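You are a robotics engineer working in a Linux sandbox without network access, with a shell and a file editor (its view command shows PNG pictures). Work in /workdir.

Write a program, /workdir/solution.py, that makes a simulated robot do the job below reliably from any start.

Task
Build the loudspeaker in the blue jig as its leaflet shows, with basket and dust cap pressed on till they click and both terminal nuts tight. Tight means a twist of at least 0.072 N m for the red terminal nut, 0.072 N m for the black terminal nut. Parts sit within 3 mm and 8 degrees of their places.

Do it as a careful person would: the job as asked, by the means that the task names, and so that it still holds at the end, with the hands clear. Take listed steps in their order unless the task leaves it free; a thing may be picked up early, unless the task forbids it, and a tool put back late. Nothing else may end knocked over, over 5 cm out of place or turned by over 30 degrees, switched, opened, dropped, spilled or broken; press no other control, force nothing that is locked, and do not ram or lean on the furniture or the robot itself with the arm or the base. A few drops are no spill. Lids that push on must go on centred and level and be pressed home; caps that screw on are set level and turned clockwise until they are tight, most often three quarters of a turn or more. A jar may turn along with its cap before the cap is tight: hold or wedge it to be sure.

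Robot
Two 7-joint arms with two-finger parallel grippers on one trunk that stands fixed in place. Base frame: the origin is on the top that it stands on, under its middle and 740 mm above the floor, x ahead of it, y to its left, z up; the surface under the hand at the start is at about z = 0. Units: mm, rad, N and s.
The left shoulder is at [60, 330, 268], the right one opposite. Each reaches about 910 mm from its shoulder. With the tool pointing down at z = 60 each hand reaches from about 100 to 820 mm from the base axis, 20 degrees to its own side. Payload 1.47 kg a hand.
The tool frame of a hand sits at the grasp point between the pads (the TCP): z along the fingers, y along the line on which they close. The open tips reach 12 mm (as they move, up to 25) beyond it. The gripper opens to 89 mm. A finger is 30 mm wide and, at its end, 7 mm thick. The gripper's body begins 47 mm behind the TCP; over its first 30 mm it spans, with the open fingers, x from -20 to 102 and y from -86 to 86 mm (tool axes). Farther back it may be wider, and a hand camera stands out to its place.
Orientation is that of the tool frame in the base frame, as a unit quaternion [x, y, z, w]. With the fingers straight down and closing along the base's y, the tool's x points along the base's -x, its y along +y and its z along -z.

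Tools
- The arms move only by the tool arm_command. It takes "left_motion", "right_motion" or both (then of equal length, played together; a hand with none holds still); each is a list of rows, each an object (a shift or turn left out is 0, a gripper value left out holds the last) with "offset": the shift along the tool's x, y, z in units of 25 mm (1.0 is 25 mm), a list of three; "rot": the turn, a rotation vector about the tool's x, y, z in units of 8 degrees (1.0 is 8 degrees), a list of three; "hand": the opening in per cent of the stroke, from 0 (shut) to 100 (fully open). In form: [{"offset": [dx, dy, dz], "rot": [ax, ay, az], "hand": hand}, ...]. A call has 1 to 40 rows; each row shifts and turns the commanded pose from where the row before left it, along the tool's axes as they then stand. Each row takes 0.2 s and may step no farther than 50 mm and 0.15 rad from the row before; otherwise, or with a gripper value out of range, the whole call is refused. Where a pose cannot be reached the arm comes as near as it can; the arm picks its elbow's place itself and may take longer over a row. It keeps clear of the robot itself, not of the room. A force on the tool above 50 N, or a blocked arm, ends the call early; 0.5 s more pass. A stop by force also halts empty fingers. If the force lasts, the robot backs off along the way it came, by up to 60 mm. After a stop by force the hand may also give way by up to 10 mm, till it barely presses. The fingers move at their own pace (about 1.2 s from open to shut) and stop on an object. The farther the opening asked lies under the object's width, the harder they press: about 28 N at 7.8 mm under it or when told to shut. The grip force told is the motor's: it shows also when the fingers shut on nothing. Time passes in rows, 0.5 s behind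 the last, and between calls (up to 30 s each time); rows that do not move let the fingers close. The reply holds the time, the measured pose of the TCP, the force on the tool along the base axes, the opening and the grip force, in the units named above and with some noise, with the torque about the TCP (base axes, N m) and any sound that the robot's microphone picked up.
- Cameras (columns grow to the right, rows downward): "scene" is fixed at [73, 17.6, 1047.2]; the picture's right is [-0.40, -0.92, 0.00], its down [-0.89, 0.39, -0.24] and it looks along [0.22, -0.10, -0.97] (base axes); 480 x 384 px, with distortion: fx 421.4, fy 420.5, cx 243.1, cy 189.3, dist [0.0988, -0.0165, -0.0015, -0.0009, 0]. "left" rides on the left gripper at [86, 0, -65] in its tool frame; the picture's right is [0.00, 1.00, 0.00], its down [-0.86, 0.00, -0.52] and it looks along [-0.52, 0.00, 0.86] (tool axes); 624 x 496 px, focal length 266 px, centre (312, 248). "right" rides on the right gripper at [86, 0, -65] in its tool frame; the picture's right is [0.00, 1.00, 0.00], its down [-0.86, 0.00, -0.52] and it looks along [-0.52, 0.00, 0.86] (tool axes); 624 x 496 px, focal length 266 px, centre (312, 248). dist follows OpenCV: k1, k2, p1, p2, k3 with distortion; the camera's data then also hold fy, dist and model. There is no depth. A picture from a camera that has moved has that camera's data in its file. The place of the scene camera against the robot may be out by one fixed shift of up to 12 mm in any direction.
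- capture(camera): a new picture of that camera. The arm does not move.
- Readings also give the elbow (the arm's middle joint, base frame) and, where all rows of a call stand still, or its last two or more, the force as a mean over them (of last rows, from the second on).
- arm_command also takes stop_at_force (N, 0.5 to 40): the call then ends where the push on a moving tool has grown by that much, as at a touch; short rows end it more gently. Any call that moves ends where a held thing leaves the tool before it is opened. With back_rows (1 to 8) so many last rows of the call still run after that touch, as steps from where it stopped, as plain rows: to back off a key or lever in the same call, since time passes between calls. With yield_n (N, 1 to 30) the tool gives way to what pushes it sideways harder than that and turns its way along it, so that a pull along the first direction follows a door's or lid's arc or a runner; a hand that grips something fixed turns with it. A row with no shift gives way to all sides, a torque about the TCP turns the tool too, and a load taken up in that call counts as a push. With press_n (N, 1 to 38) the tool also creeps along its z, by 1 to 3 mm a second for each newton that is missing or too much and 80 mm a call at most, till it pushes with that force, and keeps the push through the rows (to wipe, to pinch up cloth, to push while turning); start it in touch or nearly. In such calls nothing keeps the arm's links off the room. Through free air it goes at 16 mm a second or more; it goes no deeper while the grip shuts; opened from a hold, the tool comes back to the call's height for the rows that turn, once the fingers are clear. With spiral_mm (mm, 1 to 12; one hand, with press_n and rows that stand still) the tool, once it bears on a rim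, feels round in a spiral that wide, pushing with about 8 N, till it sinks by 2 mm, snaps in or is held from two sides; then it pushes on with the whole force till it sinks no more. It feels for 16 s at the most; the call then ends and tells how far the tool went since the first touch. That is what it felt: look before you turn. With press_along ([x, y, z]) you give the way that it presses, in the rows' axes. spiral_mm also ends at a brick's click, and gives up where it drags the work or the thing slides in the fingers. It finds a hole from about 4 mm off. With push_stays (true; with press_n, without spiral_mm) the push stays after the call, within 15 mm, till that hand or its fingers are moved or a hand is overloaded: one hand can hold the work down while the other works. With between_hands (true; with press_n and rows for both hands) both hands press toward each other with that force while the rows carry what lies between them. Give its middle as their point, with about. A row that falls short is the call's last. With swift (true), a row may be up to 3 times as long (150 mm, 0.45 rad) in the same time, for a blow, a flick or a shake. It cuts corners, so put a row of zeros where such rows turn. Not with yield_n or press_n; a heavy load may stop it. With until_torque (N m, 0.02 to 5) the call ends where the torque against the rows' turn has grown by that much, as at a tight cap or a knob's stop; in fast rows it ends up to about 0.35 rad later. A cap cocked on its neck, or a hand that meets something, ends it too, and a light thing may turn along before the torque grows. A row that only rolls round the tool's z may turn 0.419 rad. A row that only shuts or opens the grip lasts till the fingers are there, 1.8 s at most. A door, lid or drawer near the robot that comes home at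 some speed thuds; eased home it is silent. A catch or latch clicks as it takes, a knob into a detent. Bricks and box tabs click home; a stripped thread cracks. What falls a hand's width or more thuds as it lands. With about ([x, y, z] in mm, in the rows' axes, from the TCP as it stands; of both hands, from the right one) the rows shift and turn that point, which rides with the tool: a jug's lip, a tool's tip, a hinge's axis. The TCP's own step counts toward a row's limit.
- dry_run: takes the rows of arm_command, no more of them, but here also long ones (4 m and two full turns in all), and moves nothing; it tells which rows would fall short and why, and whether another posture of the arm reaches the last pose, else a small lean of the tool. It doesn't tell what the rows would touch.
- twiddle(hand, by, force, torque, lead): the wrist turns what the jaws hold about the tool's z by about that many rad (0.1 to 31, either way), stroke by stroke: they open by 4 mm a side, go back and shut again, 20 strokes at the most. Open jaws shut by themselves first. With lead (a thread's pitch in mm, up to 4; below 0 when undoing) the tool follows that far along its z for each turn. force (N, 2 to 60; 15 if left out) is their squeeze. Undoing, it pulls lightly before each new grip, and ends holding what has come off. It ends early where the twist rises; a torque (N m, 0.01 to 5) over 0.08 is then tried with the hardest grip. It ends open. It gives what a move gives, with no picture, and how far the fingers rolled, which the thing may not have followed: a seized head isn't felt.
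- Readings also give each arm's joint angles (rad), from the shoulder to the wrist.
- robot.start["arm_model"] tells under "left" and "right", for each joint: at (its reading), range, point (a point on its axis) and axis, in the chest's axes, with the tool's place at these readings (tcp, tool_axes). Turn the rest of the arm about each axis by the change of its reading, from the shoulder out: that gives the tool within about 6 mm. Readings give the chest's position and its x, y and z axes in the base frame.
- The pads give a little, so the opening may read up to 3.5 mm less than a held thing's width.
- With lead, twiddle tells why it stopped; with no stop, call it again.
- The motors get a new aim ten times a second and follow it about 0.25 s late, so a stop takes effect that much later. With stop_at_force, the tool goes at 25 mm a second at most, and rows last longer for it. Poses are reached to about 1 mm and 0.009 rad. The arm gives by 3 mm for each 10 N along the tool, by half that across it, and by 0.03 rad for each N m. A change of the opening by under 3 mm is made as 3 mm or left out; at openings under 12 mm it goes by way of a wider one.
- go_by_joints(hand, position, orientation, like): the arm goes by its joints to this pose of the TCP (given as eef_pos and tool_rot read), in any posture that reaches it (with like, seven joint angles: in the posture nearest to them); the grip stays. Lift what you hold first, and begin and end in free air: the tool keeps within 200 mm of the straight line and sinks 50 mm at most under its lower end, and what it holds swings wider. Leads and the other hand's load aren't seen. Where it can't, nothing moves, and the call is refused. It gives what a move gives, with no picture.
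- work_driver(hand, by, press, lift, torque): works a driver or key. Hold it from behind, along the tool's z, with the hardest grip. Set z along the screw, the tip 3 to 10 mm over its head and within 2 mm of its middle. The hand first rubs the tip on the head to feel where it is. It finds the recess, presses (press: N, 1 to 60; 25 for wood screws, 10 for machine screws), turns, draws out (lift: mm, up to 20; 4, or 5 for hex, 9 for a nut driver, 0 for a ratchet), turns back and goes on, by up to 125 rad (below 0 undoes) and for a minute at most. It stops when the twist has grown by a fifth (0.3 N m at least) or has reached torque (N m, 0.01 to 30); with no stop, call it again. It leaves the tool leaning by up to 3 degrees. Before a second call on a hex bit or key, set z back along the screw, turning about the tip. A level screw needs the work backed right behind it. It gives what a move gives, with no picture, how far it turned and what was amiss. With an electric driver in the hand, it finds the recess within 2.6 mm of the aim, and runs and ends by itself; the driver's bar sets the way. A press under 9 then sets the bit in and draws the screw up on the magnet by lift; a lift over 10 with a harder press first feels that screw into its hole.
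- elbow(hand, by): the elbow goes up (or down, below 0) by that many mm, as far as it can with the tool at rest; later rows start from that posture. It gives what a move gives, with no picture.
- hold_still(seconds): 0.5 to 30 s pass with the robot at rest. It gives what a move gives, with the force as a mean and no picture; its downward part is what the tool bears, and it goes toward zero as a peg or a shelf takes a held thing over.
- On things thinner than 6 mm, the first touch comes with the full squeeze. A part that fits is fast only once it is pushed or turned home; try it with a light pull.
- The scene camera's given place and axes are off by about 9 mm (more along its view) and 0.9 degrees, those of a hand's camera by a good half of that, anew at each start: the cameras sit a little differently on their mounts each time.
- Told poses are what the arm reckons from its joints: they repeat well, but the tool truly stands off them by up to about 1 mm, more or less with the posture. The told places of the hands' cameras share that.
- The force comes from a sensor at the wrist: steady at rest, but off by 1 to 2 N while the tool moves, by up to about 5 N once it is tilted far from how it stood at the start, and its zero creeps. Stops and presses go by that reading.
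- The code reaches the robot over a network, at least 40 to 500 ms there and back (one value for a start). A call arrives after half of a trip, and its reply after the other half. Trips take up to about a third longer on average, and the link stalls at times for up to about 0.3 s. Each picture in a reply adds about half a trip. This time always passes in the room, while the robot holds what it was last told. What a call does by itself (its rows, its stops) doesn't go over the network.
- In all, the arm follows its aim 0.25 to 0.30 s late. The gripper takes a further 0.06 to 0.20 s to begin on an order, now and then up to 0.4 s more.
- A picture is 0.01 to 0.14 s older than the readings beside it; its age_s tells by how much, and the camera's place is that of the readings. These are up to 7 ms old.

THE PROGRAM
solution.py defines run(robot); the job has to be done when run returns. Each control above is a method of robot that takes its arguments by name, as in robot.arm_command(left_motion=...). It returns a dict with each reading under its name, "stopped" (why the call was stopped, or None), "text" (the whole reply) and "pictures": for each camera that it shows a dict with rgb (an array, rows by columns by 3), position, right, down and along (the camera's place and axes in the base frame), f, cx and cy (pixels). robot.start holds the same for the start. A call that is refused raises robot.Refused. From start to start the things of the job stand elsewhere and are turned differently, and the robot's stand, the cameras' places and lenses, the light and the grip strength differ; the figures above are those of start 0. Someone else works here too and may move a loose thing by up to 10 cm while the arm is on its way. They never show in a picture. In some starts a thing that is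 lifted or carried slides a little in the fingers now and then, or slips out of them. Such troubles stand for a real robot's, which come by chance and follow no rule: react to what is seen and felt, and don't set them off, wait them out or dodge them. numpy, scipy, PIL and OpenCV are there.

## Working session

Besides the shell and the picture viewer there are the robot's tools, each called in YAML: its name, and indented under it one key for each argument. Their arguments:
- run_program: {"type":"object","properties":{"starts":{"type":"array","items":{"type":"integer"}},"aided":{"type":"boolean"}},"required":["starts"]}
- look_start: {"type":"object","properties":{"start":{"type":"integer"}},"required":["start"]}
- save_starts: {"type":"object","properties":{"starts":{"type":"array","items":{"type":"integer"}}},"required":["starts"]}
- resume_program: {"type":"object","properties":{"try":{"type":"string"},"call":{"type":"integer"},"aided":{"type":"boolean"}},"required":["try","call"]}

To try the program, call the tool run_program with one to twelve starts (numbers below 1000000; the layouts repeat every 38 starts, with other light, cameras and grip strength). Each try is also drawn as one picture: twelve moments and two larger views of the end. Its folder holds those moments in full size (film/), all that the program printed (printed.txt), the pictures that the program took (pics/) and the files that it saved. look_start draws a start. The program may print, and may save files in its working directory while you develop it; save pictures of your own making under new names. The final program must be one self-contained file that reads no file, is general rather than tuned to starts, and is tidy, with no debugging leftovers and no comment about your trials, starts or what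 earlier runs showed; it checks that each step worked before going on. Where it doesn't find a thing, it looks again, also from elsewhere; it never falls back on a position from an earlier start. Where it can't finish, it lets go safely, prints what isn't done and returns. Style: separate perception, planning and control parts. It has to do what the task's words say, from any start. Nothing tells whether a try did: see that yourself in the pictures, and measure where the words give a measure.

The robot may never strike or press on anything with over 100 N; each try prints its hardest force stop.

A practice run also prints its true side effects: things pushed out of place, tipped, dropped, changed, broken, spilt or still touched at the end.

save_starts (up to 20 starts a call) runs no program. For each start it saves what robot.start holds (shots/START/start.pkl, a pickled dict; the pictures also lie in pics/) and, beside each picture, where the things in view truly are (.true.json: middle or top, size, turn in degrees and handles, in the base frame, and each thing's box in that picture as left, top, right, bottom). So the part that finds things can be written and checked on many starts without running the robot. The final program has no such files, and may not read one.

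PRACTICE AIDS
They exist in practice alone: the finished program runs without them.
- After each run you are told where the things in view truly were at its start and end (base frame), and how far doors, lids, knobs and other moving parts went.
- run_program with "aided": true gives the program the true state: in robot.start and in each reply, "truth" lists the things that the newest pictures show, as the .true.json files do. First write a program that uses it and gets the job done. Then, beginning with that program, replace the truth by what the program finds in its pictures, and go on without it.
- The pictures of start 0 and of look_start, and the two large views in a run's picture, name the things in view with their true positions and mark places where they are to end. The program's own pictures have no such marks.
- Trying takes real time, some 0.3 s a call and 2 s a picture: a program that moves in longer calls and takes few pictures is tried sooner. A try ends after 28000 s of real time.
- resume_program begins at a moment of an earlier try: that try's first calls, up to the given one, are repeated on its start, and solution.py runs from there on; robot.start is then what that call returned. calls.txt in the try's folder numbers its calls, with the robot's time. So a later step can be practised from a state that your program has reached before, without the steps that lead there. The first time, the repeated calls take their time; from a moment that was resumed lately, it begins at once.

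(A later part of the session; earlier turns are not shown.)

run_program:
  starts: [92,98,100,104,107,108,109,110,111,112,113]

```text
start 92: the program ran to its end; ended at 1947 s after 1110 calls; force stops 0; side effects: none; picture: runs/042_start92/film.png
truly, at the start (base frame, mm): pole plate middle [485.0, -144.0, 11.0], turned -102.0 degrees; copper ring middle [174.0, -259.0, 3.0], turned 103.0 degrees; ring magnet middle [212.0, -53.0, 6.0], turned 124.0 degrees; top plate middle [304.0, -103.0, 6.0], turned 102.0 degrees; red terminal collar middle [318.0, -571.0, 4.0], turned 1.0 degrees; black terminal collar middle [507.0, -334.0, 4.0], turned -103.0 degrees; yellow spider middle [171.0, -166.0, 4.0], turned -2.0 degrees; speaker cone middle [197.0, -473.0, 24.0], turned -142.0 degrees; gasket segment middle [319.0, -505.0, 5.0], turned 61.0 degrees; gasket segment middle [447.0, -377.0, 5.0], turned 81.0 degrees; gasket segment middle [333.0, -376.0, 5.0], turned 64.0 degrees; gasket segment middle [42.0, -413.0, 5.0], turned -174.0 degrees; speaker basket middle [443.0, 8.0, 29.0], turned 162.0 degrees; red terminal nut middle [470.0, -220.0, 6.0], turned 26.0 degrees; black terminal nut middle [179.0, -333.0, 6.0], turned 52.0 degrees; dust cap middle [384.0, -142.0, 7.0], turned -63.0 degrees
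truly, at the end (base frame, mm): pole plate middle [385.0, -235.0, 17.0], turned -177.0 degrees; ring magnet middle [385.0, -236.0, 17.0], turned 60.0 degrees; top plate middle [385.0, -236.0, 26.0], turned 71.0 degrees; black terminal collar middle [307.0, -252.0, 71.0], turned -61.0 degrees; speaker cone middle [384.0, -235.0, 47.0], turned -160.0 degrees; gasket segment middle [385.0, -186.0, 73.0], turned 0.0 degrees; gasket segment middle [334.0, -236.0, 73.0], turned 90.0 degrees; gasket segment middle [435.0, -237.0, 73.0], turned -90.0 degrees; gasket segment middle [385.0, -286.0, 73.0], turned 180.0 degrees; speaker basket middle [372.0, -236.0, 57.0], turned -91.0 degrees; red terminal nut middle [307.0, -216.0, 81.0], turned 60.0 degrees; black terminal nut middle [306.0, -252.0, 81.0], turned 131.0 degrees; dust cap middle [384.0, -235.0, 66.0], turned -90.0 degrees; two-way speaker leaflet middle [639.0, 490.0, 133.0], turned -90.0 degrees; loudspeaker leaflet middle [649.0, -308.0, 133.0], turned -90.0 degrees; cone stand middle [490.0, -480.0, 12.0], turned -90.0 degrees
Drawing the red collar into the open.
Trouble: the fingers do not hold the black nut.
Trouble: stopped (right hand): the held thing left the tool.
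Trouble: stopped in row 3 (right hand): the force on the tool changed by as much as was asked.
Trouble: stopped in row 3 (right hand): the force on the tool changed by as much as was asked.
Trouble: stopped in row 3 (right hand): the force on the tool changed by as much as was asked.
The cone has slid in the fingers.
Drawing the gasket segment into the open.
Trouble: stopped in row 7 (right hand): the held thing left the tool.
Drawing the gasket segment into the open.
Drawing the gasket segment into the open.
The loudspeaker is built.
cpu 196

start 98: the program ran to its end; ended at 2011 s after 1158 calls; force stops 0; side effects: none; picture: runs/042_start98/film.png
truly, at the start (base frame, mm): pole plate middle [78.0, -150.0, 11.0], turned 47.0 degrees; copper ring middle [248.0, -151.0, 3.0], turned -119.0 degrees; ring magnet middle [172.0, -40.0, 6.0], turned -113.0 degrees; top plate middle [334.0, -129.0, 6.0], turned 77.0 degrees; red terminal collar middle [132.0, -485.0, 4.0], turned 130.0 degrees; black terminal collar middle [251.0, -551.0, 4.0], turned 43.0 degrees; yellow spider middle [248.0, -289.0, 4.0], turned 93.0 degrees; speaker cone middle [366.0, -426.0, 24.0], turned -160.0 degrees; gasket segment middle [413.0, -311.0, 5.0], turned 7.0 degrees; gasket segment middle [226.0, -381.0, 5.0], turned 83.0 degrees; gasket segment middle [485.0, -237.0, 5.0], turned -39.0 degrees; gasket segment middle [164.0, -317.0, 5.0], turned 77.0 degrees; speaker basket middle [420.0, 23.0, 29.0], turned -28.0 degrees; red terminal nut middle [268.0, -34.0, 6.0], turned 11.0 degrees; black terminal nut middle [96.0, -403.0, 6.0], turned -39.0 degrees; dust cap middle [612.0, -524.0, 7.0], turned -172.0 degrees
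truly, at the end (base frame, mm): pole plate middle [385.0, -235.0, 17.0], turned -147.0 degrees; ring magnet middle [386.0, -235.0, 17.0], turned 174.0 degrees; top plate middle [385.0, -235.0, 26.0], turned 62.0 degrees; red terminal collar middle [307.0, -217.0, 71.0], turned 178.0 degrees; black terminal collar middle [308.0, -253.0, 71.0], turned 76.0 degrees; speaker cone middle [385.0, -235.0, 47.0], turned -122.0 degrees; gasket segment middle [413.0, -311.0, 5.0], turned 7.0 degrees; gasket segment middle [226.0, -381.0, 5.0], turned 83.0 degrees; gasket segment middle [485.0, -237.0, 5.0], turned -39.0 degrees; gasket segment middle [164.0, -317.0, 5.0], turned 77.0 degrees; speaker basket middle [372.0, -235.0, 57.0], turned -91.0 degrees; red terminal nut middle [308.0, -216.0, 81.0], turned -101.0 degrees; black terminal nut middle [307.0, -252.0, 81.0], turned 102.0 degrees; dust cap middle [612.0, -524.0, 7.0], turned -172.0 degrees; loudspeaker leaflet middle [639.0, -235.0, 133.0], turned -90.0 degrees; two-way speaker leaflet middle [639.0, 490.0, 133.0], turned -90.0 degrees
Trouble: the fingers do not hold the red collar.
Drawing the red collar into the open.
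Drawing the black nut into the open.
Trouble: the cone does not sit right.
Trouble: the cone does not sit right.
Trouble: the cone does not sit right.
Trouble: the cone does not sit right.
Trouble: the cone does not sit right.
Trouble: there is no way to take the cone.
Trouble: stopped in row 2 (right hand): the force on the tool changed by as much as was asked.
Trouble: stopped in row 2 (right hand): the force on the tool changed by as much as was asked.
Trouble: stopped in row 2 (right hand): the force on the tool changed by as much as was asked.
Trouble: the cone does not sit right.
Trouble: there is no way to take the cone.
Trouble: the cone is not where it was.
Giving up: too many tries failed.
Not done: cone, dust cap, gasket segment, gasket segment, gasket segment, gasket segment
cpu 567

start 100: the program ran to its end; ended at 562 s after 547 calls; force stops 0; side effects: none; picture: runs/042_start100/film.png
truly, at the start (base frame, mm): pole plate middle [332.0, -44.0, 11.0], turned -60.0 degrees; copper ring middle [232.0, 61.0, 3.0], turned -136.0 degrees; top plate middle [261.0, -349.0, 6.0], turned 122.0 degrees; red terminal collar middle [425.0, -271.0, 4.0], turned 50.0 degrees; black terminal collar middle [316.0, -280.0, 4.0], turned -118.0 degrees; yellow spider middle [159.0, -177.0, 4.0], turned 135.0 degrees; speaker cone middle [372.0, -473.0, 25.0], turned -65.0 degrees; gasket segment middle [168.0, -248.0, 5.0], turned -1.0 degrees; gasket segment middle [56.0, -244.0, 5.0], turned 176.0 degrees; gasket segment middle [457.0, -200.0, 5.0], turned 96.0 degrees; speaker basket middle [435.0, 133.0, 29.0], turned -65.0 degrees; red terminal nut middle [255.0, -73.0, 6.0], turned 27.0 degrees; black terminal nut middle [270.0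, -423.0, 6.0], turned 74.0 degrees; dust cap middle [435.0, -55.0, 7.0], turned -1.0 degrees; cone stand middle [440.0, -430.0, 12.0], turned -90.0 degrees; loudspeaker leaflet middle [589.0, -185.0, 133.0], turned -90.0 degrees
truly, at the end (base frame, mm): pole plate middle [335.0, -185.0, 17.0], turned -15.0 degrees; copper ring middle [335.0, -185.0, 17.0], turned -166.0 degrees; ring magnet middle [79.0, 167.0, 6.0], turned -39.0 degrees; top plate middle [261.0, -349.0, 6.0], turned 122.0 degrees; red terminal collar middle [425.0, -271.0, 4.0], turned 50.0 degrees; black terminal collar middle [316.0, -280.0, 4.0], turned -118.0 degrees; yellow spider middle [159.0, -177.0, 4.0], turned 135.0 degrees; speaker cone middle [372.0, -473.0, 25.0], turned -65.0 degrees; gasket segment middle [88.0, -433.0, 5.0], turned 23.0 degrees; gasket segment middle [168.0, -248.0, 5.0], turned -1.0 degrees; gasket segment middle [56.0, -244.0, 5.0], turned 176.0 degrees; gasket segment middle [457.0, -200.0, 5.0], turned 96.0 degrees; speaker basket middle [435.0, 133.0, 29.0], turned -65.0 degrees; red terminal nut middle [255.0, -73.0, 6.0], turned 27.0 degrees; black terminal nut middle [270.0, -423.0, 6.0], turned 74.0 degrees; dust cap middle [435.0, -55.0, 7.0], turned -1.0 degrees
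Trouble: the fingers do not hold the ring magnet.
Trouble: there is no clear way for the arm.
Trouble: there is no clear way for the arm.
Trouble: there is no clear way for the arm.
Trouble: there is no clear way for the arm.
Trouble: there is no clear way for the arm.
Trouble: there is no clear way for the arm.
Trouble: there is no clear way for the arm.
Trouble: there is no clear way for the arm.
Trouble: there is no clear way for the arm.
Trouble: there is no clear way for the arm.
Trouble: there is no clear way for the arm.
Giving up: too many tries failed.
Not done: ring magnet, top plate, basket, black collar, red collar, red nut, black nut, spider, cone, dust cap, gasket segment, gasket segment, gasket segment, gasket segment
cpu 68

start 104: the program ran to its end; ended at 610 s after 369 calls; force stops 0; side effects: none; picture: runs/042_start104/film.png
truly, at the start (base frame, mm): pole plate middle [221.0, 208.0, 11.0], turned 63.0 degrees; copper ring middle [244.0, 116.0, 3.0], turned 34.0 degrees; ring magnet middle [446.0, 140.0, 6.0], turned 157.0 degrees; top plate middle [163.0, -49.0, 6.0], turned 118.0 degrees; red terminal collar middle [474.0, -164.0, 4.0], turned 64.0 degrees; black terminal collar middle [317.0, 39.0, 4.0], turned 39.0 degrees; yellow spider middle [356.0, -253.0, 4.0], turned -94.0 degrees; speaker cone middle [254.0, -382.0, 24.0], turned -35.0 degrees; gasket segment middle [166.0, -157.0, 5.0], turned -167.0 degrees; gasket segment middle [615.0, -456.0, 5.0], turned 171.0 degrees; gasket segment middle [405.0, -436.0, 5.0], turned -82.0 degrees; gasket segment middle [257.0, -300.0, 5.0], turned 133.0 degrees; speaker basket middle [426.0, -12.0, 29.0], turned -3.0 degrees; red terminal nut middle [249.0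, -84.0, 6.0], turned -119.0 degrees; black terminal nut middle [618.0, -374.0, 6.0], turned 99.0 degrees; dust cap middle [250.0, -137.0, 7.0], turned 67.0 degrees
truly, at the end (base frame, mm): pole plate middle [385.0, -135.0, 17.0], turned 15.0 degrees; copper ring middle [385.0, -135.0, 17.0], turned -1.0 degrees; ring magnet middle [392.0, -113.0, 25.0], turned 172.0 degrees; top plate middle [362.0, -43.0, 6.0], turned 165.0 degrees; red terminal collar middle [327.0, -115.0, 51.0], turned -169.0 degrees; black terminal collar middle [362.0, -124.0, 51.0], turned 76.0 degrees; yellow spider middle [356.0, -253.0, 4.0], turned -94.0 degrees; speaker cone middle [254.0, -382.0, 24.0], turned -35.0 degrees; gasket segment middle [166.0, -157.0, 5.0], turned -167.0 degrees; gasket segment middle [615.0, -456.0, 5.0], turned 171.0 degrees; gasket segment middle [405.0, -436.0, 5.0], turned -82.0 degrees; gasket segment middle [257.0, -300.0, 5.0], turned 133.0 degrees; speaker basket middle [359.0, -56.0, 37.0], turned -13.0 degrees; red terminal nut middle [327.0, -115.0, 64.0], turned -99.0 degrees; black terminal nut middle [618.0, -374.0, 6.0], turned 99.0 degrees; dust cap middle [250.0, -137.0, 7.0], turned 67.0 degrees
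Trouble: the fingers do not hold the red nut.
Giving up: the work no longer sits in the jig.
Not done: basket, red nut, black nut, spider, cone, dust cap, gasket segment, gasket segment, gasket segment, gasket segment
cpu 58

start 107: the program ran to its end; ended at 1970 s after 1068 calls; force stops 0; side effects: none; picture: runs/042_start107/film.png
truly, at the start (base frame, mm): pole plate middle [126.0, -105.0, 11.0], turned 8.0 degrees; copper ring middle [358.0, -36.0, 3.0], turned -26.0 degrees; ring magnet middle [215.0, 171.0, 6.0], turned -110.0 degrees; top plate middle [239.0, -22.0, 6.0], turned -157.0 degrees; red terminal collar middle [233.0, -347.0, 4.0], turned -141.0 degrees; black terminal collar middle [348.0, -153.0, 4.0], turned -138.0 degrees; yellow spider middle [311.0, -249.0, 4.0], turned 160.0 degrees; speaker cone middle [314.0, -432.0, 24.0], turned 73.0 degrees; gasket segment middle [389.0, -232.0, 5.0], turned -78.0 degrees; gasket segment middle [113.0, -207.0, 5.0], turned 99.0 degrees; gasket segment middle [398.0, -462.0, 5.0], turned -152.0 degrees; gasket segment middle [159.0, -419.0, 5.0], turned -93.0 degrees; speaker basket middle [367.0, 95.0, 29.0], turned -90.0 degrees; red terminal nut middle [162.0, -306.0, 6.0], turned -163.0 degrees; dust cap middle [196.0, -251.0, 7.0], turned 67.0 degrees; loudspeaker leaflet middle [546.0, -152.0, 133.0], turned -91.0 degrees
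truly, at the end (base frame, mm): copper ring middle [286.0, -135.0, 17.0], turned -55.0 degrees; red terminal collar middle [209.0, -116.0, 71.0], turned 154.0 degrees; black terminal collar middle [208.0, -153.0, 71.0], turned 158.0 degrees; yellow spider middle [286.0, -136.0, 44.0], turned 144.0 degrees; speaker cone middle [286.0, -135.0, 47.0], turned 132.0 degrees; gasket segment middle [236.0, -135.0, 73.0], turned 89.0 degrees; gasket segment middle [285.0, -186.0, 73.0], turned 179.0 degrees; gasket segment middle [336.0, -136.0, 73.0], turned -90.0 degrees; gasket segment middle [286.0, -86.0, 73.0], turned 0.0 degrees; speaker basket middle [273.0, -136.0, 57.0], turned -91.0 degrees; red terminal nut middle [208.0, -116.0, 81.0], turned -80.0 degrees; black terminal nut middle [208.0, -152.0, 81.0], turned -109.0 degrees; dust cap middle [286.0, -135.0, 68.0], turned -9.0 degrees; loudspeaker leaflet middle [546.0, -152.0, 133.0], turned -91.0 degrees; two-way speaker leaflet middle [538.0, 590.0, 133.0], turned -90.0 degrees; cone stand middle [390.0, -380.0, 12.0], turned -90.0 degrees
Trouble: the fingers do not hold the pole plate.
Drawing the black nut into the open.
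Drawing the gasket segment into the open.
Drawing the gasket segment into the open.
Drawing the gasket segment into the open.
Drawing the gasket segment into the open.
The gasket segment has slid in the fingers.
The gasket segment has slid in the fingers.
The loudspeaker is built.
cpu 207

start 108: the program ran to its end; ended at 1531 s after 852 calls; force stops 0; side effects: none; picture: runs/042_start108/film.png
truly, at the start (base frame, mm): pole plate middle [178.0, -467.0, 11.0], turned 51.0 degrees; copper ring middle [361.0, -202.0, 3.0], turned 41.0 degrees; ring magnet middle [119.0, -146.0, 6.0], turned 58.0 degrees; top plate middle [295.0, -93.0, 6.0], turned 140.0 degrees; red terminal collar middle [253.0, -325.0, 4.0], turned -144.0 degrees; black terminal collar middle [114.0, -227.0, 4.0], turned -159.0 degrees; yellow spider middle [482.0, -230.0, 4.0], turned 58.0 degrees; speaker cone middle [365.0, -588.0, 33.0], turned 98.0 degrees; gasket segment middle [362.0, -601.0, 5.0], turned 82.0 degrees; gasket segment middle [382.0, -450.0, 5.0], turned -104.0 degrees; gasket segment middle [284.0, -482.0, 5.0], turned -117.0 degrees; gasket segment middle [123.0, -554.0, 5.0], turned 166.0 degrees; speaker basket middle [562.0, -22.0, 29.0], turned 106.0 degrees; red terminal nut middle [407.0, -247.0, 6.0], turned -87.0 degrees; black terminal nut middle [263.0, -282.0, 6.0], turned 122.0 degrees; dust cap middle [493.0, -473.0, 7.0], turned 85.0 degrees
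truly, at the end (base frame, mm): copper ring middle [385.0, -334.0, 17.0], turned 40.0 degrees; ring magnet middle [385.0, -334.0, 17.0], turned -62.0 degrees; top plate middle [385.0, -334.0, 26.0], turned 95.0 degrees; yellow spider middle [385.0, -334.0, 44.0], turned 29.0 degrees; speaker cone middle [385.0, -334.0, 47.0], turned 145.0 degrees; gasket segment middle [385.0, -384.0, 73.0], turned -180.0 degrees; gasket segment middle [335.0, -334.0, 73.0], turned 90.0 degrees; gasket segment middle [385.0, -284.0, 73.0], turned 0.0 degrees; gasket segment middle [435.0, -334.0, 73.0], turned -89.0 degrees; speaker basket middle [372.0, -334.0, 57.0], turned -89.0 degrees; red terminal nut middle [307.0, -317.0, 81.0], turned -92.0 degrees; black terminal nut middle [307.0, -353.0, 81.0], turned 88.0 degrees; dust cap middle [385.0, -334.0, 66.0], turned 79.0 degrees; loudspeaker leaflet middle [640.0, -339.0, 133.0], turned -91.0 degrees; two-way speaker leaflet middle [639.0, 390.0, 133.0], turned -90.0 degrees; cone stand middle [490.0, -580.0, 12.0], turned -90.0 degrees
The basket has slid in the fingers.
The loudspeaker is built.
cpu 110

start 109: the program ran to its end; ended at 1441 s after 823 calls; force stops 0; side effects: none; picture: runs/042_start109/film.png
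truly, at the start (base frame, mm): pole plate middle [331.0, -75.0, 11.0], turned -110.0 degrees; copper ring middle [340.0, 104.0, 3.0], turned 120.0 degrees; ring magnet middle [140.0, -156.0, 6.0], turned -108.0 degrees; top plate middle [272.0, 70.0, 6.0], turned -89.0 degrees; red terminal collar middle [263.0, -463.0, 4.0], turned -51.0 degrees; black terminal collar middle [213.0, -93.0, 4.0], turned 37.0 degrees; yellow spider middle [320.0, -384.0, 4.0], turned 10.0 degrees; speaker cone middle [370.0, -293.0, 30.0], turned -11.0 degrees; gasket segment middle [182.0, -280.0, 5.0], turned 40.0 degrees; gasket segment middle [387.0, -489.0, 5.0], turned 86.0 degrees; gasket segment middle [345.0, -570.0, 5.0], turned 172.0 degrees; speaker basket middle [467.0, -5.0, 29.0], turned -90.0 degrees; red terminal nut middle [474.0, -565.0, 6.0], turned -80.0 degrees; black terminal nut middle [334.0, -487.0, 6.0], turned 164.0 degrees; dust cap middle [245.0, -173.0, 7.0], turned -180.0 degrees; cone stand middle [490.0, -480.0, 12.0], turned -90.0 degrees
truly, at the end (base frame, mm): pole plate middle [385.0, -235.0, 17.0], turned -79.0 degrees; copper ring middle [386.0, -236.0, 17.0], turned 16.0 degrees; top plate middle [386.0, -236.0, 26.0], turned -136.0 degrees; yellow spider middle [386.0, -236.0, 44.0], turned 69.0 degrees; speaker cone middle [386.0, -236.0, 47.0], turned -116.0 degrees; gasket segment middle [336.0, -236.0, 73.0], turned 89.0 degrees; gasket segment middle [385.0, -286.0, 73.0], turned 180.0 degrees; gasket segment middle [436.0, -237.0, 73.0], turned -90.0 degrees; gasket segment middle [386.0, -187.0, 73.0], turned -1.0 degrees; speaker basket middle [373.0, -236.0, 57.0], turned -92.0 degrees; red terminal nut middle [308.0, -216.0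, 81.0], turned 47.0 degrees; black terminal nut middle [307.0, -252.0, 81.0], turned -127.0 degrees; dust cap middle [386.0, -236.0, 66.0], turned 165.0 degrees; loudspeaker leaflet middle [654.0, -210.0, 133.0], turned -90.0 degrees; two-way speaker leaflet middle [639.0, 490.0, 133.0], turned -90.0 degrees; cone stand middle [490.0, -480.0, 12.0], turned -90.0 degrees
Moving the cone out of the way.
Drawing the gasket segment into the open.
The loudspeaker is built.
cpu 110

start 110: the program ran to its end; ended at 1771 s after 901 calls; force stops 0; side effects: none; picture: runs/042_start110/film.png
truly, at the start (base frame, mm): pole plate middle [251.0, -266.0, 11.0], turned -69.0 degrees; copper ring middle [345.0, -231.0, 3.0], turned -79.0 degrees; ring magnet middle [166.0, 11.0, 6.0], turned -23.0 degrees; top plate middle [86.0, -157.0, 6.0], turned -97.0 degrees; red terminal collar middle [182.0, -252.0, 4.0], turned -4.0 degrees; black terminal collar middle [107.0, -471.0, 4.0], turned -173.0 degrees; yellow spider middle [173.0, -464.0, 4.0], turned -55.0 degrees; speaker cone middle [368.0, -510.0, 24.0], turned -36.0 degrees; gasket segment middle [252.0, -595.0, 5.0], turned -120.0 degrees; gasket segment middle [148.0, -646.0, 5.0], turned -7.0 degrees; gasket segment middle [388.0, -475.0, 5.0], turned -138.0 degrees; gasket segment middle [484.0, -390.0, 5.0], turned -177.0 degrees; speaker basket middle [381.0, -113.0, 29.0], turned -100.0 degrees; red terminal nut middle [262.0, -389.0, 6.0], turned 105.0 degrees; black terminal nut middle [506.0, -285.0, 6.0], turned -62.0 degrees; dust cap middle [332.0, -660.0, 7.0], turned -170.0 degrees
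truly, at the end (base frame, mm): copper ring middle [386.0, -335.0, 17.0], turned -94.0 degrees; ring magnet middle [386.0, -335.0, 17.0], turned -115.0 degrees; speaker cone middle [386.0, -335.0, 47.0], turned -14.0 degrees; gasket segment middle [386.0, -285.0, 73.0], turned 0.0 degrees; gasket segment middle [387.0, -385.0, 73.0], turned -180.0 degrees; gasket segment middle [436.0, -335.0, 73.0], turned -90.0 degrees; gasket segment middle [336.0, -335.0, 73.0], turned 89.0 degrees; speaker basket middle [373.0, -335.0, 57.0], turned -90.0 degrees; red terminal nut middle [308.0, -317.0, 81.0], turned 130.0 degrees; black terminal nut middle [308.0, -353.0, 81.0], turned -140.0 degrees; dust cap middle [386.0, -335.0, 66.0], turned -95.0 degrees; loudspeaker leaflet middle [639.0, -335.0, 133.0], turned -90.0 degrees; two-way speaker leaflet middle [639.0, 390.0, 133.0], turned -90.0 degrees; cone stand middle [490.0, -580.0, 12.0], turned -90.0 degrees; open speaker cabinet middle [360.0, 390.0, 49.0], turned -90.0 degrees; damping block middle [490.0, 270.0, 15.0], turned -90.0 degrees
Trouble: stopped in row 5 (right hand): the held thing left the tool.
Trouble: the cone does not go in.
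Drawing the gasket segment into the open.
The loudspeaker is built.
cpu 113

start 111: the program ran to its end; ended at 1564 s after 865 calls; force stops 0; side effects: none; picture: runs/042_start111/film.png
truly, at the start (base frame, mm): pole plate middle [152.0, -73.0, 11.0], turned 122.0 degrees; copper ring middle [313.0, 113.0, 3.0], turned -88.0 degrees; ring magnet middle [306.0, -3.0, 6.0], turned 102.0 degrees; top plate middle [226.0, 34.0, 6.0], turned 179.0 degrees; red terminal collar middle [495.0, -68.0, 4.0], turned -154.0 degrees; black terminal collar middle [507.0, -254.0, 4.0], turned -137.0 degrees; yellow spider middle [216.0, -403.0, 4.0], turned 5.0 degrees; speaker cone middle [325.0, -387.0, 24.0], turned -91.0 degrees; gasket segment middle [254.0, -170.0, 5.0], turned -64.0 degrees; gasket segment middle [154.0, -210.0, 5.0], turned -64.0 degrees; gasket segment middle [421.0, -288.0, 5.0], turned -1.0 degrees; gasket segment middle [386.0, -378.0, 5.0], turned 1.0 degrees; speaker basket middle [457.0, 80.0, 29.0], turned -85.0 degrees; red terminal nut middle [479.0, -142.0, 6.0], turned 88.0 degrees; black terminal nut middle [439.0, -231.0, 6.0], turned 64.0 degrees; dust cap middle [553.0, -454.0, 7.0], turned -122.0 degrees
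truly, at the end (base frame, mm): pole plate middle [386.0, -135.0, 17.0], turned -73.0 degrees; copper ring middle [386.0, -135.0, 17.0], turned -119.0 degrees; ring magnet middle [386.0, -135.0, 17.0], turned 84.0 degrees; top plate middle [386.0, -135.0, 26.0], turned 151.0 degrees; red terminal collar middle [309.0, -116.0, 71.0], turned -107.0 degrees; black terminal collar middle [308.0, -152.0, 71.0], turned -75.0 degrees; yellow spider middle [386.0, -135.0, 44.0], turned 78.0 degrees; speaker cone middle [385.0, -135.0, 47.0], turned -46.0 degrees; gasket segment middle [336.0, -135.0, 73.0], turned 90.0 degrees; gasket segment middle [386.0, -85.0, 73.0], turned 0.0 degrees; gasket segment middle [436.0, -136.0, 73.0], turned -90.0 degrees; gasket segment middle [386.0, -186.0, 73.0], turned 180.0 degrees; speaker basket middle [373.0, -135.0, 57.0], turned -91.0 degrees; red terminal nut middle [308.0, -116.0, 81.0], turned 20.0 degrees; black terminal nut middle [308.0, -152.0, 81.0], turned 29.0 degrees; dust cap middle [385.0, -135.0, 66.0], turned 118.0 degrees
Trouble: the fingers do not hold the copper ring.
Moving the basket out of the way.
Drawing the gasket segment into the open.
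Drawing the gasket segment into the open.
The gasket segment has slid in the fingers.
The loudspeaker is built.
cpu 124

start 112: the program ran to its end; ended at 1628 s after 865 calls; force stops 0; side effects: none; picture: runs/042_start112/film.png
truly, at the start (base frame, mm): pole plate middle [208.0, -353.0, 11.0], turned 1.0 degrees; copper ring middle [304.0, 35.0, 3.0], turned -178.0 degrees; ring magnet middle [165.0, -169.0, 6.0], turned -103.0 degrees; top plate middle [494.0, -433.0, 6.0], turned -6.0 degrees; red terminal collar middle [172.0, -421.0, 4.0], turned -124.0 degrees; black terminal collar middle [303.0, -240.0, 4.0], turned 31.0 degrees; yellow spider middle [391.0, -468.0, 4.0], turned -108.0 degrees; speaker cone middle [252.0, -474.0, 33.0], turned 118.0 degrees; gasket segment middle [599.0, -572.0, 5.0], turned 20.0 degrees; gasket segment middle [384.0, -620.0, 5.0], turned -43.0 degrees; gasket segment middle [77.0, -505.0, 5.0], turned -66.0 degrees; speaker basket middle [437.0, -163.0, 29.0], turned -177.0 degrees; red terminal nut middle [455.0, -289.0, 6.0], turned -135.0 degrees; black terminal nut middle [253.0, -624.0, 6.0], turned 114.0 degrees; dust cap middle [307.0, -612.0, 7.0], turned 56.0 degrees; brass thumb nut middle [372.0, 105.0, 6.0], turned -90.0 degrees
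truly, at the end (base frame, mm): pole plate middle [385.0, -334.0, 17.0], turned -80.0 degrees; copper ring middle [385.0, -334.0, 17.0], turned 131.0 degrees; top plate middle [385.0, -334.0, 26.0], turned -5.0 degrees; black terminal collar middle [308.0, -354.0, 71.0], turned 3.0 degrees; yellow spider middle [385.0, -334.0, 44.0], turned -108.0 degrees; speaker cone middle [385.0, -334.0, 47.0], turned 167.0 degrees; gasket segment middle [385.0, -383.0, 73.0], turned -179.0 degrees; gasket segment middle [335.0, -334.0, 73.0], turned 91.0 degrees; gasket segment middle [435.0, -333.0, 73.0], turned -90.0 degrees; gasket segment middle [385.0, -284.0, 73.0], turned 1.0 degrees; speaker basket middle [372.0, -334.0, 57.0], turned -88.0 degrees; red terminal nut middle [306.0, -318.0, 81.0], turned -129.0 degrees; black terminal nut middle [307.0, -354.0, 81.0], turned 110.0 degrees; dust cap middle [386.0, -334.0, 68.0], turned 141.0 degrees; loudspeaker leaflet middle [645.0, -255.0, 133.0], turned -91.0 degrees; two-way speaker leaflet middle [639.0, 390.0, 133.0], turned -90.0 degrees
The gasket segment has slid in the fingers.
The gasket segment has slid in the fingers.
The loudspeaker is built.
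cpu 108

start 113: the program ran to its end; ended at 1505 s after 760 calls; force stops 0; side effects: none; picture: runs/042_start113/film.png
truly, at the start (base frame, mm): pole plate middle [209.0, 57.0, 11.0], turned -178.0 degrees; copper ring middle [336.0, 79.0, 3.0], turned -167.0 degrees; ring magnet middle [220.0, 164.0, 6.0], turned 102.0 degrees; top plate middle [310.0, 218.0, 6.0], turned -167.0 degrees; red terminal collar middle [463.0, -26.0, 4.0], turned 153.0 degrees; black terminal collar middle [391.0, -26.0, 4.0], turned 24.0 degrees; yellow spider middle [225.0, -92.0, 4.0], turned 143.0 degrees; speaker cone middle [359.0, -427.0, 24.0], turned -173.0 degrees; gasket segment middle [219.0, -326.0, 5.0], turned -17.0 degrees; gasket segment middle [189.0, -235.0, 5.0], turned 50.0 degrees; gasket segment middle [413.0, -289.0, 5.0], turned 33.0 degrees; gasket segment middle [488.0, -144.0, 5.0], turned 36.0 degrees; speaker basket middle [466.0, 97.0, 29.0], turned -91.0 degrees; red terminal nut middle [307.0, 23.0, 6.0], turned 57.0 degrees; black terminal nut middle [327.0, -257.0, 6.0], turned -70.0 degrees; dust cap middle [354.0, -207.0, 7.0], turned -54.0 degrees
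truly, at the end (base frame, mm): pole plate middle [385.0, -135.0, 17.0], turned 122.0 degrees; copper ring middle [385.0, -135.0, 17.0], turned 178.0 degrees; ring magnet middle [385.0, -136.0, 17.0], turned 72.0 degrees; top plate middle [385.0, -136.0, 26.0], turned 162.0 degrees; red terminal collar middle [308.0, -117.0, 71.0], turned 178.0 degrees; black terminal collar middle [307.0, -152.0, 71.0], turned 4.0 degrees; yellow spider middle [385.0, -136.0, 44.0], turned 141.0 degrees; speaker cone middle [385.0, -136.0, 47.0], turned -21.0 degrees; gasket segment middle [384.0, -186.0, 73.0], turned 179.0 degrees; gasket segment middle [385.0, -86.0, 73.0], turned -1.0 degrees; gasket segment middle [435.0, -136.0, 73.0], turned -91.0 degrees; gasket segment middle [335.0, -135.0, 73.0], turned 89.0 degrees; speaker basket middle [372.0, -136.0, 57.0], turned -91.0 degrees; red terminal nut middle [307.0, -116.0, 81.0], turned -45.0 degrees; black terminal nut middle [307.0, -152.0, 81.0], turned -49.0 degrees; dust cap middle [385.0, -136.0, 66.0], turned 20.0 degrees
The loudspeaker is built.
cpu 112
```

```bash
cd /workdir && ./pr 042_start104 | sed -n '/--- basket/,$p' | cut -c1-150 | tail -70
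```

```text
--- basket 278.2 170
locate basket [0.2 0 0.1 0 0 0.1] [426.1 0 -0.2] 0.82
down basket lean 0 18.5 17.9 True [-0.2 0.1 -0.3 -0.2 0.1 -0.1]
grip [-0.3 0.2 0 0 0 0.1] 0.8
load 17.9 [-0.3 0.2 0 0 0 -0.5] 0.4
seat [0 0.2 -0.1 -0.1 0 -0.1] [-1 -0.5 1.7] False
built basket [0.2 -0.2 0 -0.3 -0.3 -0.6] 0.82 True
press [-0.3 -0.6 -3.6] [0.1 0.1 -0.2] 33.6 
press [0.8 0.9 -5.1] [0.2 -0.1 1.3] 33.6 
press [0.3 0.9 -5.1] [0.1 -0.1 4.5] 33.6 
press [0.6 0.6 -5.2] [-1.1 0.3 8.4] 33.6 
press [0.8 0.5 -5.3] [-0.9 0.6 10] 33.6 
press [0.9 0.4 -5.4] [-0.8 0.2 13.7] 34.0 
press [0.9 0.4 -5.4] [0 0.4 15.1] 34.0 
press [1 0.4 -5.5] [-1.7 -0.5 19.7] 34.5 
press [0.9 0.7 -5.8] [-1 -0.4 20.8] 34.5 
press [0.4 0.3 -6.3] [0.5 -0.4 22.5] 34.7 snap
built basket [-1 -0.7 0.1 -0.3 -0.1 -0.5] 0.86 True
--- black collar 344.8 215
locate black collar [0.1 0.1 0.5] [315.9 38.4 0.3] 0.97
down black collar lean 0 15 14.7 True [-0.1 0.2 0 0 0.2 0]
grip [0.2 0 0] 0.9
load 14.7 [0.2 0.2 0] 0.2
stud [0.2 0.2 -5.8] [-0.4 0 -0.2] -0.1 False
on [-0.2 0.2 -4.3] [-0.5 0.2 -0.3]
basket [0.2 0.1 28.1 -0.2 0.1 0.2] 0.82
built black collar [-0.4 0.2 0.4 0.3 0.5 0] 0.92 True
--- red collar 385.3 244
locate red collar [0.2 0.1 0.3] [472.9 -164.8 0.1] 0.96
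down red collar lean 0 15 14.7 True [-0.2 0.3 0 -0.1 0.1 0.1]
grip [0.1 0 0] 0.93
load 14.7 [0.2 0.1 0] 0.1
stud [-0.5 0.3 -5.2] [-0.4 0.2 -0.3] -0.4 False
on [-0.3 0.3 -4.3] [-0.6 0.3 -0.4]
basket [0 0.3 28.2 0 0.3 -0.3] 0.86
built red collar [0.1 0 0.8 -0.2 -0.2 0] 0.97 True
--- red nut 427.2 273
locate red nut [-0.1 0.1 0.1] [248.2 -84.9 0.6] 1.0
down red nut lean 0 20.5 0.0 True [0.2 0.1 0 0 0.1 0]
Trouble: the fingers do not hold the red nut.
found red nut [285 -47 0.] 0 0.95
--- red nut 459.7 292
either way [0 0.54 0.99] [180 1.46 1]
locate red nut [0 0 0.5] [285.1 -47.5 0.5] 0.99
down red nut lean 0 20.5 20.7 True [0.3 0.2 -0.3 -0.1 0.1 0.1]
grip [-0.1 0.1 0] 0.98
load 20.7 [-0.1 0.1 0] 0.1
stud [-0.3 0.2 -5.9] [-0.6 -0.5 -1] -0.5 False
on [-0.2 0.1 -4.3] [-0.6 0.2 -2.4]
basket [-0.1 0.2 28.1 0.1 0.1 -0.6] 0.79
built red nut [0.1 -0.3 1.1 -0.1 -0.1 0] 0.9 True
stroke 270 [-0.1 0.3 1.2 0 -0.4 89.5] [-2 -0.2 2.8] -0.01 False 
stroke 270 [-0.3 -0.5 1.9 0 -0.1 89.8] [-0.2 -0.9 -0.6] -0.01 False 
stroke 270 [-0.2 0.2 2 0.3 0 90] [-0.5 -0.2 -0.5] 0.0 False 
stroke 270 [0.4 0.6 2.6 -0.1 -0.3 112.8] [-0.8 -0.2 -0.3] -0.01 True 
built basket [-3.3 -0.2 0.6 -0.4 0 3.6] 0.17 True
built basket [0 -0.4 0.6 -0.4 -0.1 0.3] 0.2 True
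built basket [-0.6 -0.8 0.4 -0.4 -1 1.5] 0.17 True
Giving up: the work no longer sits in the jig.
Not done: basket, red nut, black nut, spider, cone, dust cap, gasket segment, gasket segment, gasket segment, gasket segment
```

```bash
cd /workdir && ./lg 042_start104 315 365 230
```

```text
315 ac {(1,{'hand': 30.934})} -> 494.7 [306.6,-116.3,110.2] [-0.7,0.4,-0.5] [-0.05,-0.08,-0.01] 28.1 0.0 []
316 ac {(3,{[-0.0,-0.001,-0.487],})} -> 496.8 [306.7,-116.3,146.4] [-0.7,0.4,-0.4] [-0.03,-0.08,-0.01] 28.1 0.0 []
319 gj {'position': [321.03,-125.59,177.89],} -> 501.4 [321.1,-125.7,177.6] [-0.8,0.3,-0.6] [-0.04,-0.09,-0.01] 28.1 0.0 []
#   basket [-0.1  0.2 28.1  0.1  0.1 -0.6] 0.79
#   built red nut [ 0.1 -0.3  1.1 -0.1 -0.1 -0. ] 0.9 True
322 ac {(1,{'hand': 30.934})} -> 504.1 [321.1,-125.6,177.5] [-0.9,0.3,-0.6] [-0.04,-0.1,-0.01] 28.1 0.1 []
323 gj {'position': [306.42,-116.18,125.95],} -> 505.9 [306.2,-116.1,126.0] [-0.7,0.6,-0.5] [-0.08,-0.09,0.0] 28.1 0.0 []
324 ac {(1,{[0.0,-0.0,0.688],}),'stop_at_force': 5.0} -> 507.3 [306.5,-116.0,108.7] [-0.8,0.2,-0.4] [-0.02,-0.09,0.0] 28.1 0.0 []
325 ac {(1,{'hand': 0.0})} -> 508.9 [306.3,-116.2,108.6] [-0.7,-0.8,-0.4] [-0.03,-0.1,-0.01] 20.5 28.0 []
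326 ac {(30,{'rot': [0.0,0.0,1.125],[0.0,0.0,0.001]}),'until_torque': 0.06,'press_n': 3} -> 518.3 [306.3,-115.9,107.2] [-2.0,-0.2,2.8] [0.02,-0.18,-0.01] 20.5 28.0 []
#   stroke 270 [-0.1  0.3  1.2  0.  -0.4 89.5] [-2.  -0.2  2.8] -0.01 False 
327 ac {(1,{'hand': 28.121})} -> 519.8 [306.2,-116.0,107.2] [-0.7,0.3,-0.3] [-0.03,-0.09,0.0] 24.4 0.1 []
328 ac {(1,{[-0.002,-0.003,-0.56],})} -> 520.6 [306.1,-116.6,120.9] [-0.5,0.0,-0.6] [0.01,-0.06,0.0] 24.4 0.1 []
329 ac {(1,{'hand': 30.934})} -> 522.0 [306.1,-116.7,120.7] [-0.8,0.0,-0.6] [0.01,-0.1,-0.01] 27.6 0.2 []
330 gj {'position': [306.42,-116.18,125.95],} -> 527.6 [306.2,-116.4,125.3] [-0.8,0.1,-0.5] [-0.01,-0.09,0.0] 27.6 0.1 []
331 ac {(1,{[0.0,-0.0,0.7],}),'stop_at_force': 5.0} -> 528.9 [306.5,-116.1,108.4] [-0.7,0.2,-0.5] [-0.02,-0.09,0.0] 27.6 0.1 []
332 ac {(1,{'hand': 0.0})} -> 530.2 [306.5,-116.3,108.4] [-0.7,-0.8,-0.4] [0.03,-0.09,0.0] 20.5 28.1 []
333 ac {(30,{'rot': [0.0,0.0,1.125],[0.0,0.0,0.001]}),'until_torque': 0.06} -> 537.2 [306.1,-116.7,107.9] [-0.2,-0.9,-0.6] [0.0,-0.03,-0.01] 20.5 27.7 []
#   stroke 270 [-0.3 -0.5  1.9  0.  -0.1 89.8] [-0.2 -0.9 -0.6] -0.01 False 
334 ac {(1,{'hand': 28.121})} -> 538.8 [306.2,-116.8,108.7] [-0.7,0.0,-0.6] [0.0,-0.08,-0.01] 24.4 0.1 []
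335 ac {(1,{[-0.001,-0.001,-0.56],})} -> 539.6 [306.6,-116.2,122.5] [-0.7,0.0,-0.8] [0.0,-0.08,0.01] 24.4 0.1 []
336 ac {(1,{'hand': 30.934})} -> 541.0 [306.5,-115.8,122.8] [-0.7,-0.1,-0.6] [0.02,-0.09,0.0] 27.6 0.0 []
337 gj {'position': [306.42,-116.18,125.95],} -> 546.5 [306.5,-116.5,125.9] [-0.9,0.0,-0.6] [0.01,-0.11,-0.01] 27.6 0.0 []
338 ac {(1,{[0.0,-0.0,0.712],}),'stop_at_force': 5.0} -> 547.9 [306.2,-115.5,107.7] [-0.7,0.0,-0.7] [0.0,-0.09,-0.01] 27.6 0.0 []
339 ac {(1,{'hand': 0.0})} -> 549.1 [306.5,-116.6,107.9] [-0.8,-0.1,-0.6] [0.01,-0.07,-0.01] 20.5 27.7 []
340 ac {(30,{'rot': [0.0,0.0,1.125],[0.0,0.0,0.001]}),'until_torque': 0.06} -> 557.4 [306.2,-116.0,108.0] [-0.5,-0.2,-0.5] [0.06,0.02,0.0] 20.5 27.5 []
#   stroke 270 [-0.2  0.2  2.   0.3  0.  90. ] [-0.5 -0.2 -0.5] 0.0 False 
341 ac {(1,{'hand': 28.121})} -> 558.4 [306.3,-115.9,108.0] [-0.6,-0.3,-0.6] [0.05,-0.08,0.0] 24.4 0.0 []
342 ac {(1,{[-0.002,0.001,-0.56],})} -> 559.2 [306.4,-116.3,122.3] [-0.7,0.1,-0.5] [0.0,-0.08,-0.01] 24.4 0.1 []
343 ac {(1,{'hand': 30.934})} -> 560.6 [306.4,-116.1,122.1] [-0.8,-0.1,-0.7] [0.02,-0.09,0.0] 27.6 0.1 []
344 gj {'position': [306.42,-116.18,125.95],} -> 566.1 [306.3,-116.7,125.7] [-0.8,-0.1,-0.7] [0.02,-0.1,-0.01] 27.6 0.1 []
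345 ac {(1,{[0.0,-0.0,0.724],}),'stop_at_force': 5.0} -> 567.5 [306.5,-116.3,108.0] [-0.7,-0.1,-0.4] [0.03,-0.08,0.0] 27.6 0.0 []
346 ac {(1,{'hand': 0.0})} -> 568.7 [306.5,-116.4,108.0] [-0.8,-0.4,-0.3] [0.03,-0.1,-0.01] 20.5 28.0 []
347 ac {(30,{'rot': [0.0,0.0,1.125],[0.0,0.0,0.001]}),'until_torque': 0.06} -> 576.3 [306.8,-115.6,108.6] [-0.8,-0.2,-0.3] [0.0,-0.14,-0.01] 20.5 27.8 ['stopped in row 29: the torque grew by the amount asked']
#   stroke 270 [  0.4   0.6   2.6  -0.1  -0.3 112.8] [-0.8 -0.2 -0.3] -0.01 True 
348 ac {(1,{'hand': 28.121})} -> 577.4 [307.2,-115.4,108.3] [0.9,0.5,-1.2] [0.02,-0.15,-0.02] 25.5 1.0 []
349 ac {(1,{[0.0,-0.003,-0.56],})} -> 578.2 [306.5,-116.0,122.3] [-0.8,-0.2,-0.7] [0.03,-0.11,-0.01] 25.3 0.1 []
350 ac {(1,{'hand': 30.934})} -> 579.6 [306.5,-116.0,122.3] [-0.8,-0.3,-0.7] [0.05,-0.1,-0.01] 28.3 0.1 []
351 gj {'position': [306.42,-116.18,125.95],} -> 584.7 [306.3,-116.1,125.4] [-0.7,-0.2,-0.5] [0.03,-0.09,-0.01] 28.3 0.1 []
352 ac {(1,{[0.0,-0.0,0.736],}),'stop_at_force': 5.0} -> 586.1 [306.0,-115.7,107.8] [-0.7,-0.2,-0.4] [0.03,-0.09,-0.01] 28.3 0.1 []
353 ac {(1,{'hand': 0.0})} -> 587.3 [305.9,-115.8,107.7] [-0.8,-0.3,-0.5] [0.04,-0.1,-0.01] 0.0 21.7 []
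354 ac {(1,{'hand': 23.06})} -> 588.5 [305.9,-115.7,107.7] [-0.8,-0.2,-0.4] [0.02,-0.09,-0.01] 20.7 0.1 []
355 ac {(3,{[0.0,0.0,-0.4],})} -> 589.8 [306.5,-116.6,138.0] [-0.8,-0.1,-0.4] [0.01,-0.09,0.0] 20.7 0.0 []
358 gj {'position': [392.12,-150.02,149.61],} -> 593.4 [392.6,-149.8,149.7] [-0.6,-0.4,-0.4] [0.06,-0.07,0.0] 20.7 0.1 []
#   built basket [-3.3 -0.2  0.6 -0.4 -0.   3.6] 0.17 True
361 gj {'position': [367.51,-134.14,149.41],} -> 598.0 [367.5,-134.5,149.4] [-0.7,-0.3,-0.4] [0.05,-0.09,-0.01] 20.7 0.1 []
#   built basket [ 0.  -0.4  0.6 -0.4 -0.1  0.3] 0.2 True
364 gj {'position': [393.26,-120.55,149.27],} -> 602.8 [393.4,-119.9,149.3] [-0.7,-0.3,-0.5] [0.04,-0.08,0.0] 20.7 0.0 []
```

```bash
cd /workdir && for r in 038_start103 038_start104 042_start104; do echo == $r; grep -n "until_torque" runs/$r/log.txt | sed -E "s/'right_motion': //" | cut -c1-420 | head -5; done; ls runs/042_start104 runs/042_start104/film; cat dev/x*.py | tail -60
```

```text
== 038_start103
431:332 arm_command {(30, {'rot': [0.0, 0.0, 1.125], 'offset': [0.0, 0.0, 0.001]}), 'until_torque': 0.06, 'press_n': 3} -> 661.8 [306.7, -115.6, 108.9] [-2.8, -0.5, 3.6] [0.04, -0.04, 0.02] 20.9 28.0 [-0.557, -0.887, 1.262, 2.632, 0.96, 1.117, 1.3] ["right joints allow a turn about the tool's z of: [1.92, -4.887]", 'head pan, tilt: [-0.265, 1.073]']
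439:339 arm_command {(30, {'rot': [0.0, 0.0, 1.125], 'offset': [0.0, 0.0, 0.001]}), 'until_torque': 0.06} -> 683.4 [306.9, -116.7, 110.4] [-1.4, -3.2, -0.1] [-0.03, -0.1, 0.03] 20.9 28.1 [-0.632, -1.061, 1.286, 2.611, 1.065, 1.272, 1.216] ["right joints allow a turn about the tool's z of: [1.396, -4.887]", 'head pan, tilt: [-0.265, 1.073]']
447:346 arm_command {(30, {'rot': [0.0, 0.0, 1.125], 'offset': [0.0, 0.0, 0.001]}), 'until_torque': 0.06} -> 704.6 [307.3, -116.4, 109.5] [-0.1, -0.1, -0.6] [0.11, 0.03, 0.02] 37.7 23.5 [-0.628, -1.052, 1.286, 2.616, 1.072, 1.262, 1.208] ["right joints allow a turn about the tool's z of: [1.396, -4.887]", 'head pan, tilt: [-0.265, 1.073]', 'heard: thud']
== 038_start104
379:291 arm_command {(30, {'rot': [0.0, 0.0, 1.125], 'offset': [0.0, 0.0, 0.001]}), 'until_torque': 0.06, 'press_n': 3} -> 466.1 [307.3, -116.7, 109.8] [-3.5, 1.2, 2.9] [0.09, -0.12, 0.02] 20.5 27.8 [-0.545, -0.873, 1.248, 2.641, 0.953, 1.103, 1.297] ["right joints allow a turn about the tool's z of: [1.92, -4.887]"]
387:298 arm_command {(30, {'rot': [0.0, 0.0, 1.125], 'offset': [0.0, 0.0, 0.001]}), 'until_torque': 0.06} -> 485.1 [307.2, -116.5, 111.0] [-1.4, 0.3, -0.2] [0.0, -0.06, -0.02] 20.5 27.7 [-0.62, -1.051, 1.281, 2.618, 1.061, 1.257, 1.215] ["right joints allow a turn about the tool's z of: [1.396, -4.887]"]
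395:305 arm_command {(30, {'rot': [0.0, 0.0, 1.125], 'offset': [0.0, 0.0, 0.001]}), 'until_torque': 0.06} -> 498.4 [305.9, -115.7, 110.9] [-0.7, 0.3, -0.6] [-0.03, -0.07, 0.0] 0.0 21.8 [-0.11, -0.426, 0.855, 2.693, 0.463, 0.794, -2.098] ["right joints allow a turn about the tool's z of: [5.236, -1.047]", 'heard: thud', 'stops so far: 1, the hardest at 50 N', 'stopped in row 8 (right hand): the force on the tool passe
== 042_start104
424:326 arm_command {(30, {'rot': [0.0, 0.0, 1.125], 'offset': [0.0, 0.0, 0.001]}), 'until_torque': 0.06, 'press_n': 3} -> 518.3 [306.3, -115.9, 107.2] [-2.0, -0.2, 2.8] [0.02, -0.18, -0.01] 20.5 28.0 [-0.555, -0.89, 1.264, 2.641, 0.974, 1.114, 1.295] ["right joints allow a turn about the tool's z of: [1.92, -4.887]"]
432:333 arm_command {(30, {'rot': [0.0, 0.0, 1.125], 'offset': [0.0, 0.0, 0.001]}), 'until_torque': 0.06} -> 537.2 [306.1, -116.7, 107.9] [-0.2, -0.9, -0.6] [0.0, -0.03, -0.01] 20.5 27.7 [-0.62, -1.047, 1.29, 2.621, 1.07, 1.25, 1.22] ["right joints allow a turn about the tool's z of: [1.396, -4.887]"]
440:340 arm_command {(30, {'rot': [0.0, 0.0, 1.125], 'offset': [0.0, 0.0, 0.001]}), 'until_torque': 0.06} -> 557.4 [306.2, -116.0, 108.0] [-0.5, -0.2, -0.5] [0.06, 0.02, 0.0] 20.5 27.5 [-0.627, -1.052, 1.292, 2.618, 1.073, 1.26, 1.215] ["right joints allow a turn about the tool's z of: [1.396, -4.887]"]
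448:347 arm_command {(30, {'rot': [0.0, 0.0, 1.125], 'offset': [0.0, 0.0, 0.001]}), 'until_torque': 0.06} -> 576.3 [306.8, -115.6, 108.6] [-0.8, -0.2, -0.3] [0.0, -0.14, -0.01] 20.5 27.8 [-0.59, -0.976, 1.278, 2.628, 1.026, 1.185, 0.85] ["right joints allow a turn about the tool's z of: [1.745, -4.538]", 'stopped in row 29 (right hand): the torque grew by the amount asked; the commanded pose is now the measured one']
runs/042_start104:
calls.txt
film
film.png
log.txt
pics
printed.txt
rec.pkl
solution.py

runs/042_start104/film:
00_0s.png
01_27s.png
02_55s.png
03_78s.png
04_117s.png
05_151s.png
06_204s.png
07_258s.png
08_319s.png
09_397s.png
10_497s.png
11_610s.png
        r=s.r.capture(camera=h); pic=dict(r['pictures'][h]); pic['tag']=tag
        if h!='scene': pic['tcp'],pic['R']=s.pose(h)
        pic['truth']=r.get('truth'); pic['cam']=h
        s.shots.append(pic); return r
    def save(s,name='shots.pkl'):
        pickle.dump(s.shots,open(name,'wb'))
    def look(s,h,target,dist,R,v=170,tag='',hand=None):
        # put the camera so that target is at image row v, at distance dist
        al=np.array([-0.5177,0,0.8555]);dn=np.array([-0.8555,0,-0.5177])
        d=al+dn*(v-248)/266.4; d/=np.linalg.norm(d)
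        cam=np.array(target)-R@d*dist
        p=cam-R@np.array([86,0,-65.])
        s.move(h,p,R,hand=hand); print(tag,p.round(1),s.last[h+'_eef_pos']); return s.shot(h,tag)
class Kin:
    def __init__(s,start,h):
        m=start['arm_model'][h]; s.at=np.array(m['at']); s.rng=np.array(m['range'])
        s.pt=np.array(m['point'])+[0,0,268.]; s.ax=np.array(m['axis']); s.ax/=np.linalg.norm(s.ax,axis=1)[:,None]
        s.tcp=np.array(m['tcp'])+[0,0,268.]; s.R=np.array(m['tool_axes']).T
    def fk(s,q):
        R=np.eye(3);t=np.zeros(3);P=[];A=[]
        for i in range(7):
            P.append(R@s.pt[i]+t);A.append(R@s.ax[i])
            Q=Rot.from_rotvec(s.ax[i]*(q[i]-s.at[i])).as_matrix()
            t=t+R@(s.pt[i]-Q@s.pt[i]);R=R@Q
        return R@s.tcp+t,R@s.R,np.array(P),np.array(A)
    def ik(s,p,R,q0=None):
        if q0 is None:
            q0=np.array([np.arctan2(p[1]-s.pt[0][1],p[0]-60)*s.ax[0][2],0,0,1.9,0,1.2,0])
            _,R0,_,A=s.fk(q0); q0[6]=Rot.from_matrix(R@R0.T).as_rotvec()@A[6]
        q=np.array(q0,float)
        for it in range(100):
            t,Rc,P,A=s.fk(q)
            e=np.r_[(p-t)/300,Rot.from_matrix(R@Rc.T).as_rotvec()]
            if np.abs(e).max()<1e-5: break
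            J=np.vstack([np.cross(A,t-P).T/300,A.T]); J[:,2]=0
            d=J.T@np.linalg.solve(J@J.T+1e-3*np.eye(6),e)
            q+=d*min(1,0.3/np.abs(d).max())
        q[6]=(q[6]+np.pi)%(2*np.pi)-np.pi
        return q,np.abs(e).max()
def tool(yaw,pitch=0,roll=0):
    # yaw: heading of the tool's x (camera side); pitch>0 lowers the camera side
    return Rz(yaw)@Ry(pitch)@Rx(roll)@np.diag([1.,-1,-1])
def goj(x,h,p,R,like=None):
    if like is None: like,e=Kin(x.r.start,h).ik(np.array(p,float),R)
    try:
        x.last=x.r.go_by_joints(hand=h,position=[float(v) for v in p],orientation=[float(v) for v in Rot.from_matrix(R).as_quat()],like=[float(v) for v in like])
        return True
    except x.r.Refused as e:
        print('refused',e); return False
def lookj(x,h,target,dist,R,v=200,tag='',u=312):
    al=np.array([-0.5177,0,0.8555]);dn=np.array([-0.8555,0,-0.5177])
    d=al+dn*(v-248)/266.4+np.array([0,1,0])*(u-312)/266.4; d/=np.linalg.norm(d)
    p=np.array(target)-R@d*dist-R@np.array([86,0,-65.])
    return atj(x,h,p,R,tag)
def atj(x,h,p,R,tag=''):
    if goj(x,h,p,R):
        if x.last['stopped']: print('STOP',x.last['stopped'])
        x.last=x.r.hold_still(seconds=0.5); x.shot(h,tag); x.shots[-1]['q']=x.last[h+'_joint angles']
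        print(tag,x.last['t'],np.round(p),(np.array(x.last[h+'_eef_pos'])-p).round(1),x.last[h+'_joint angles'])
    else: print(tag,np.round(p))
```

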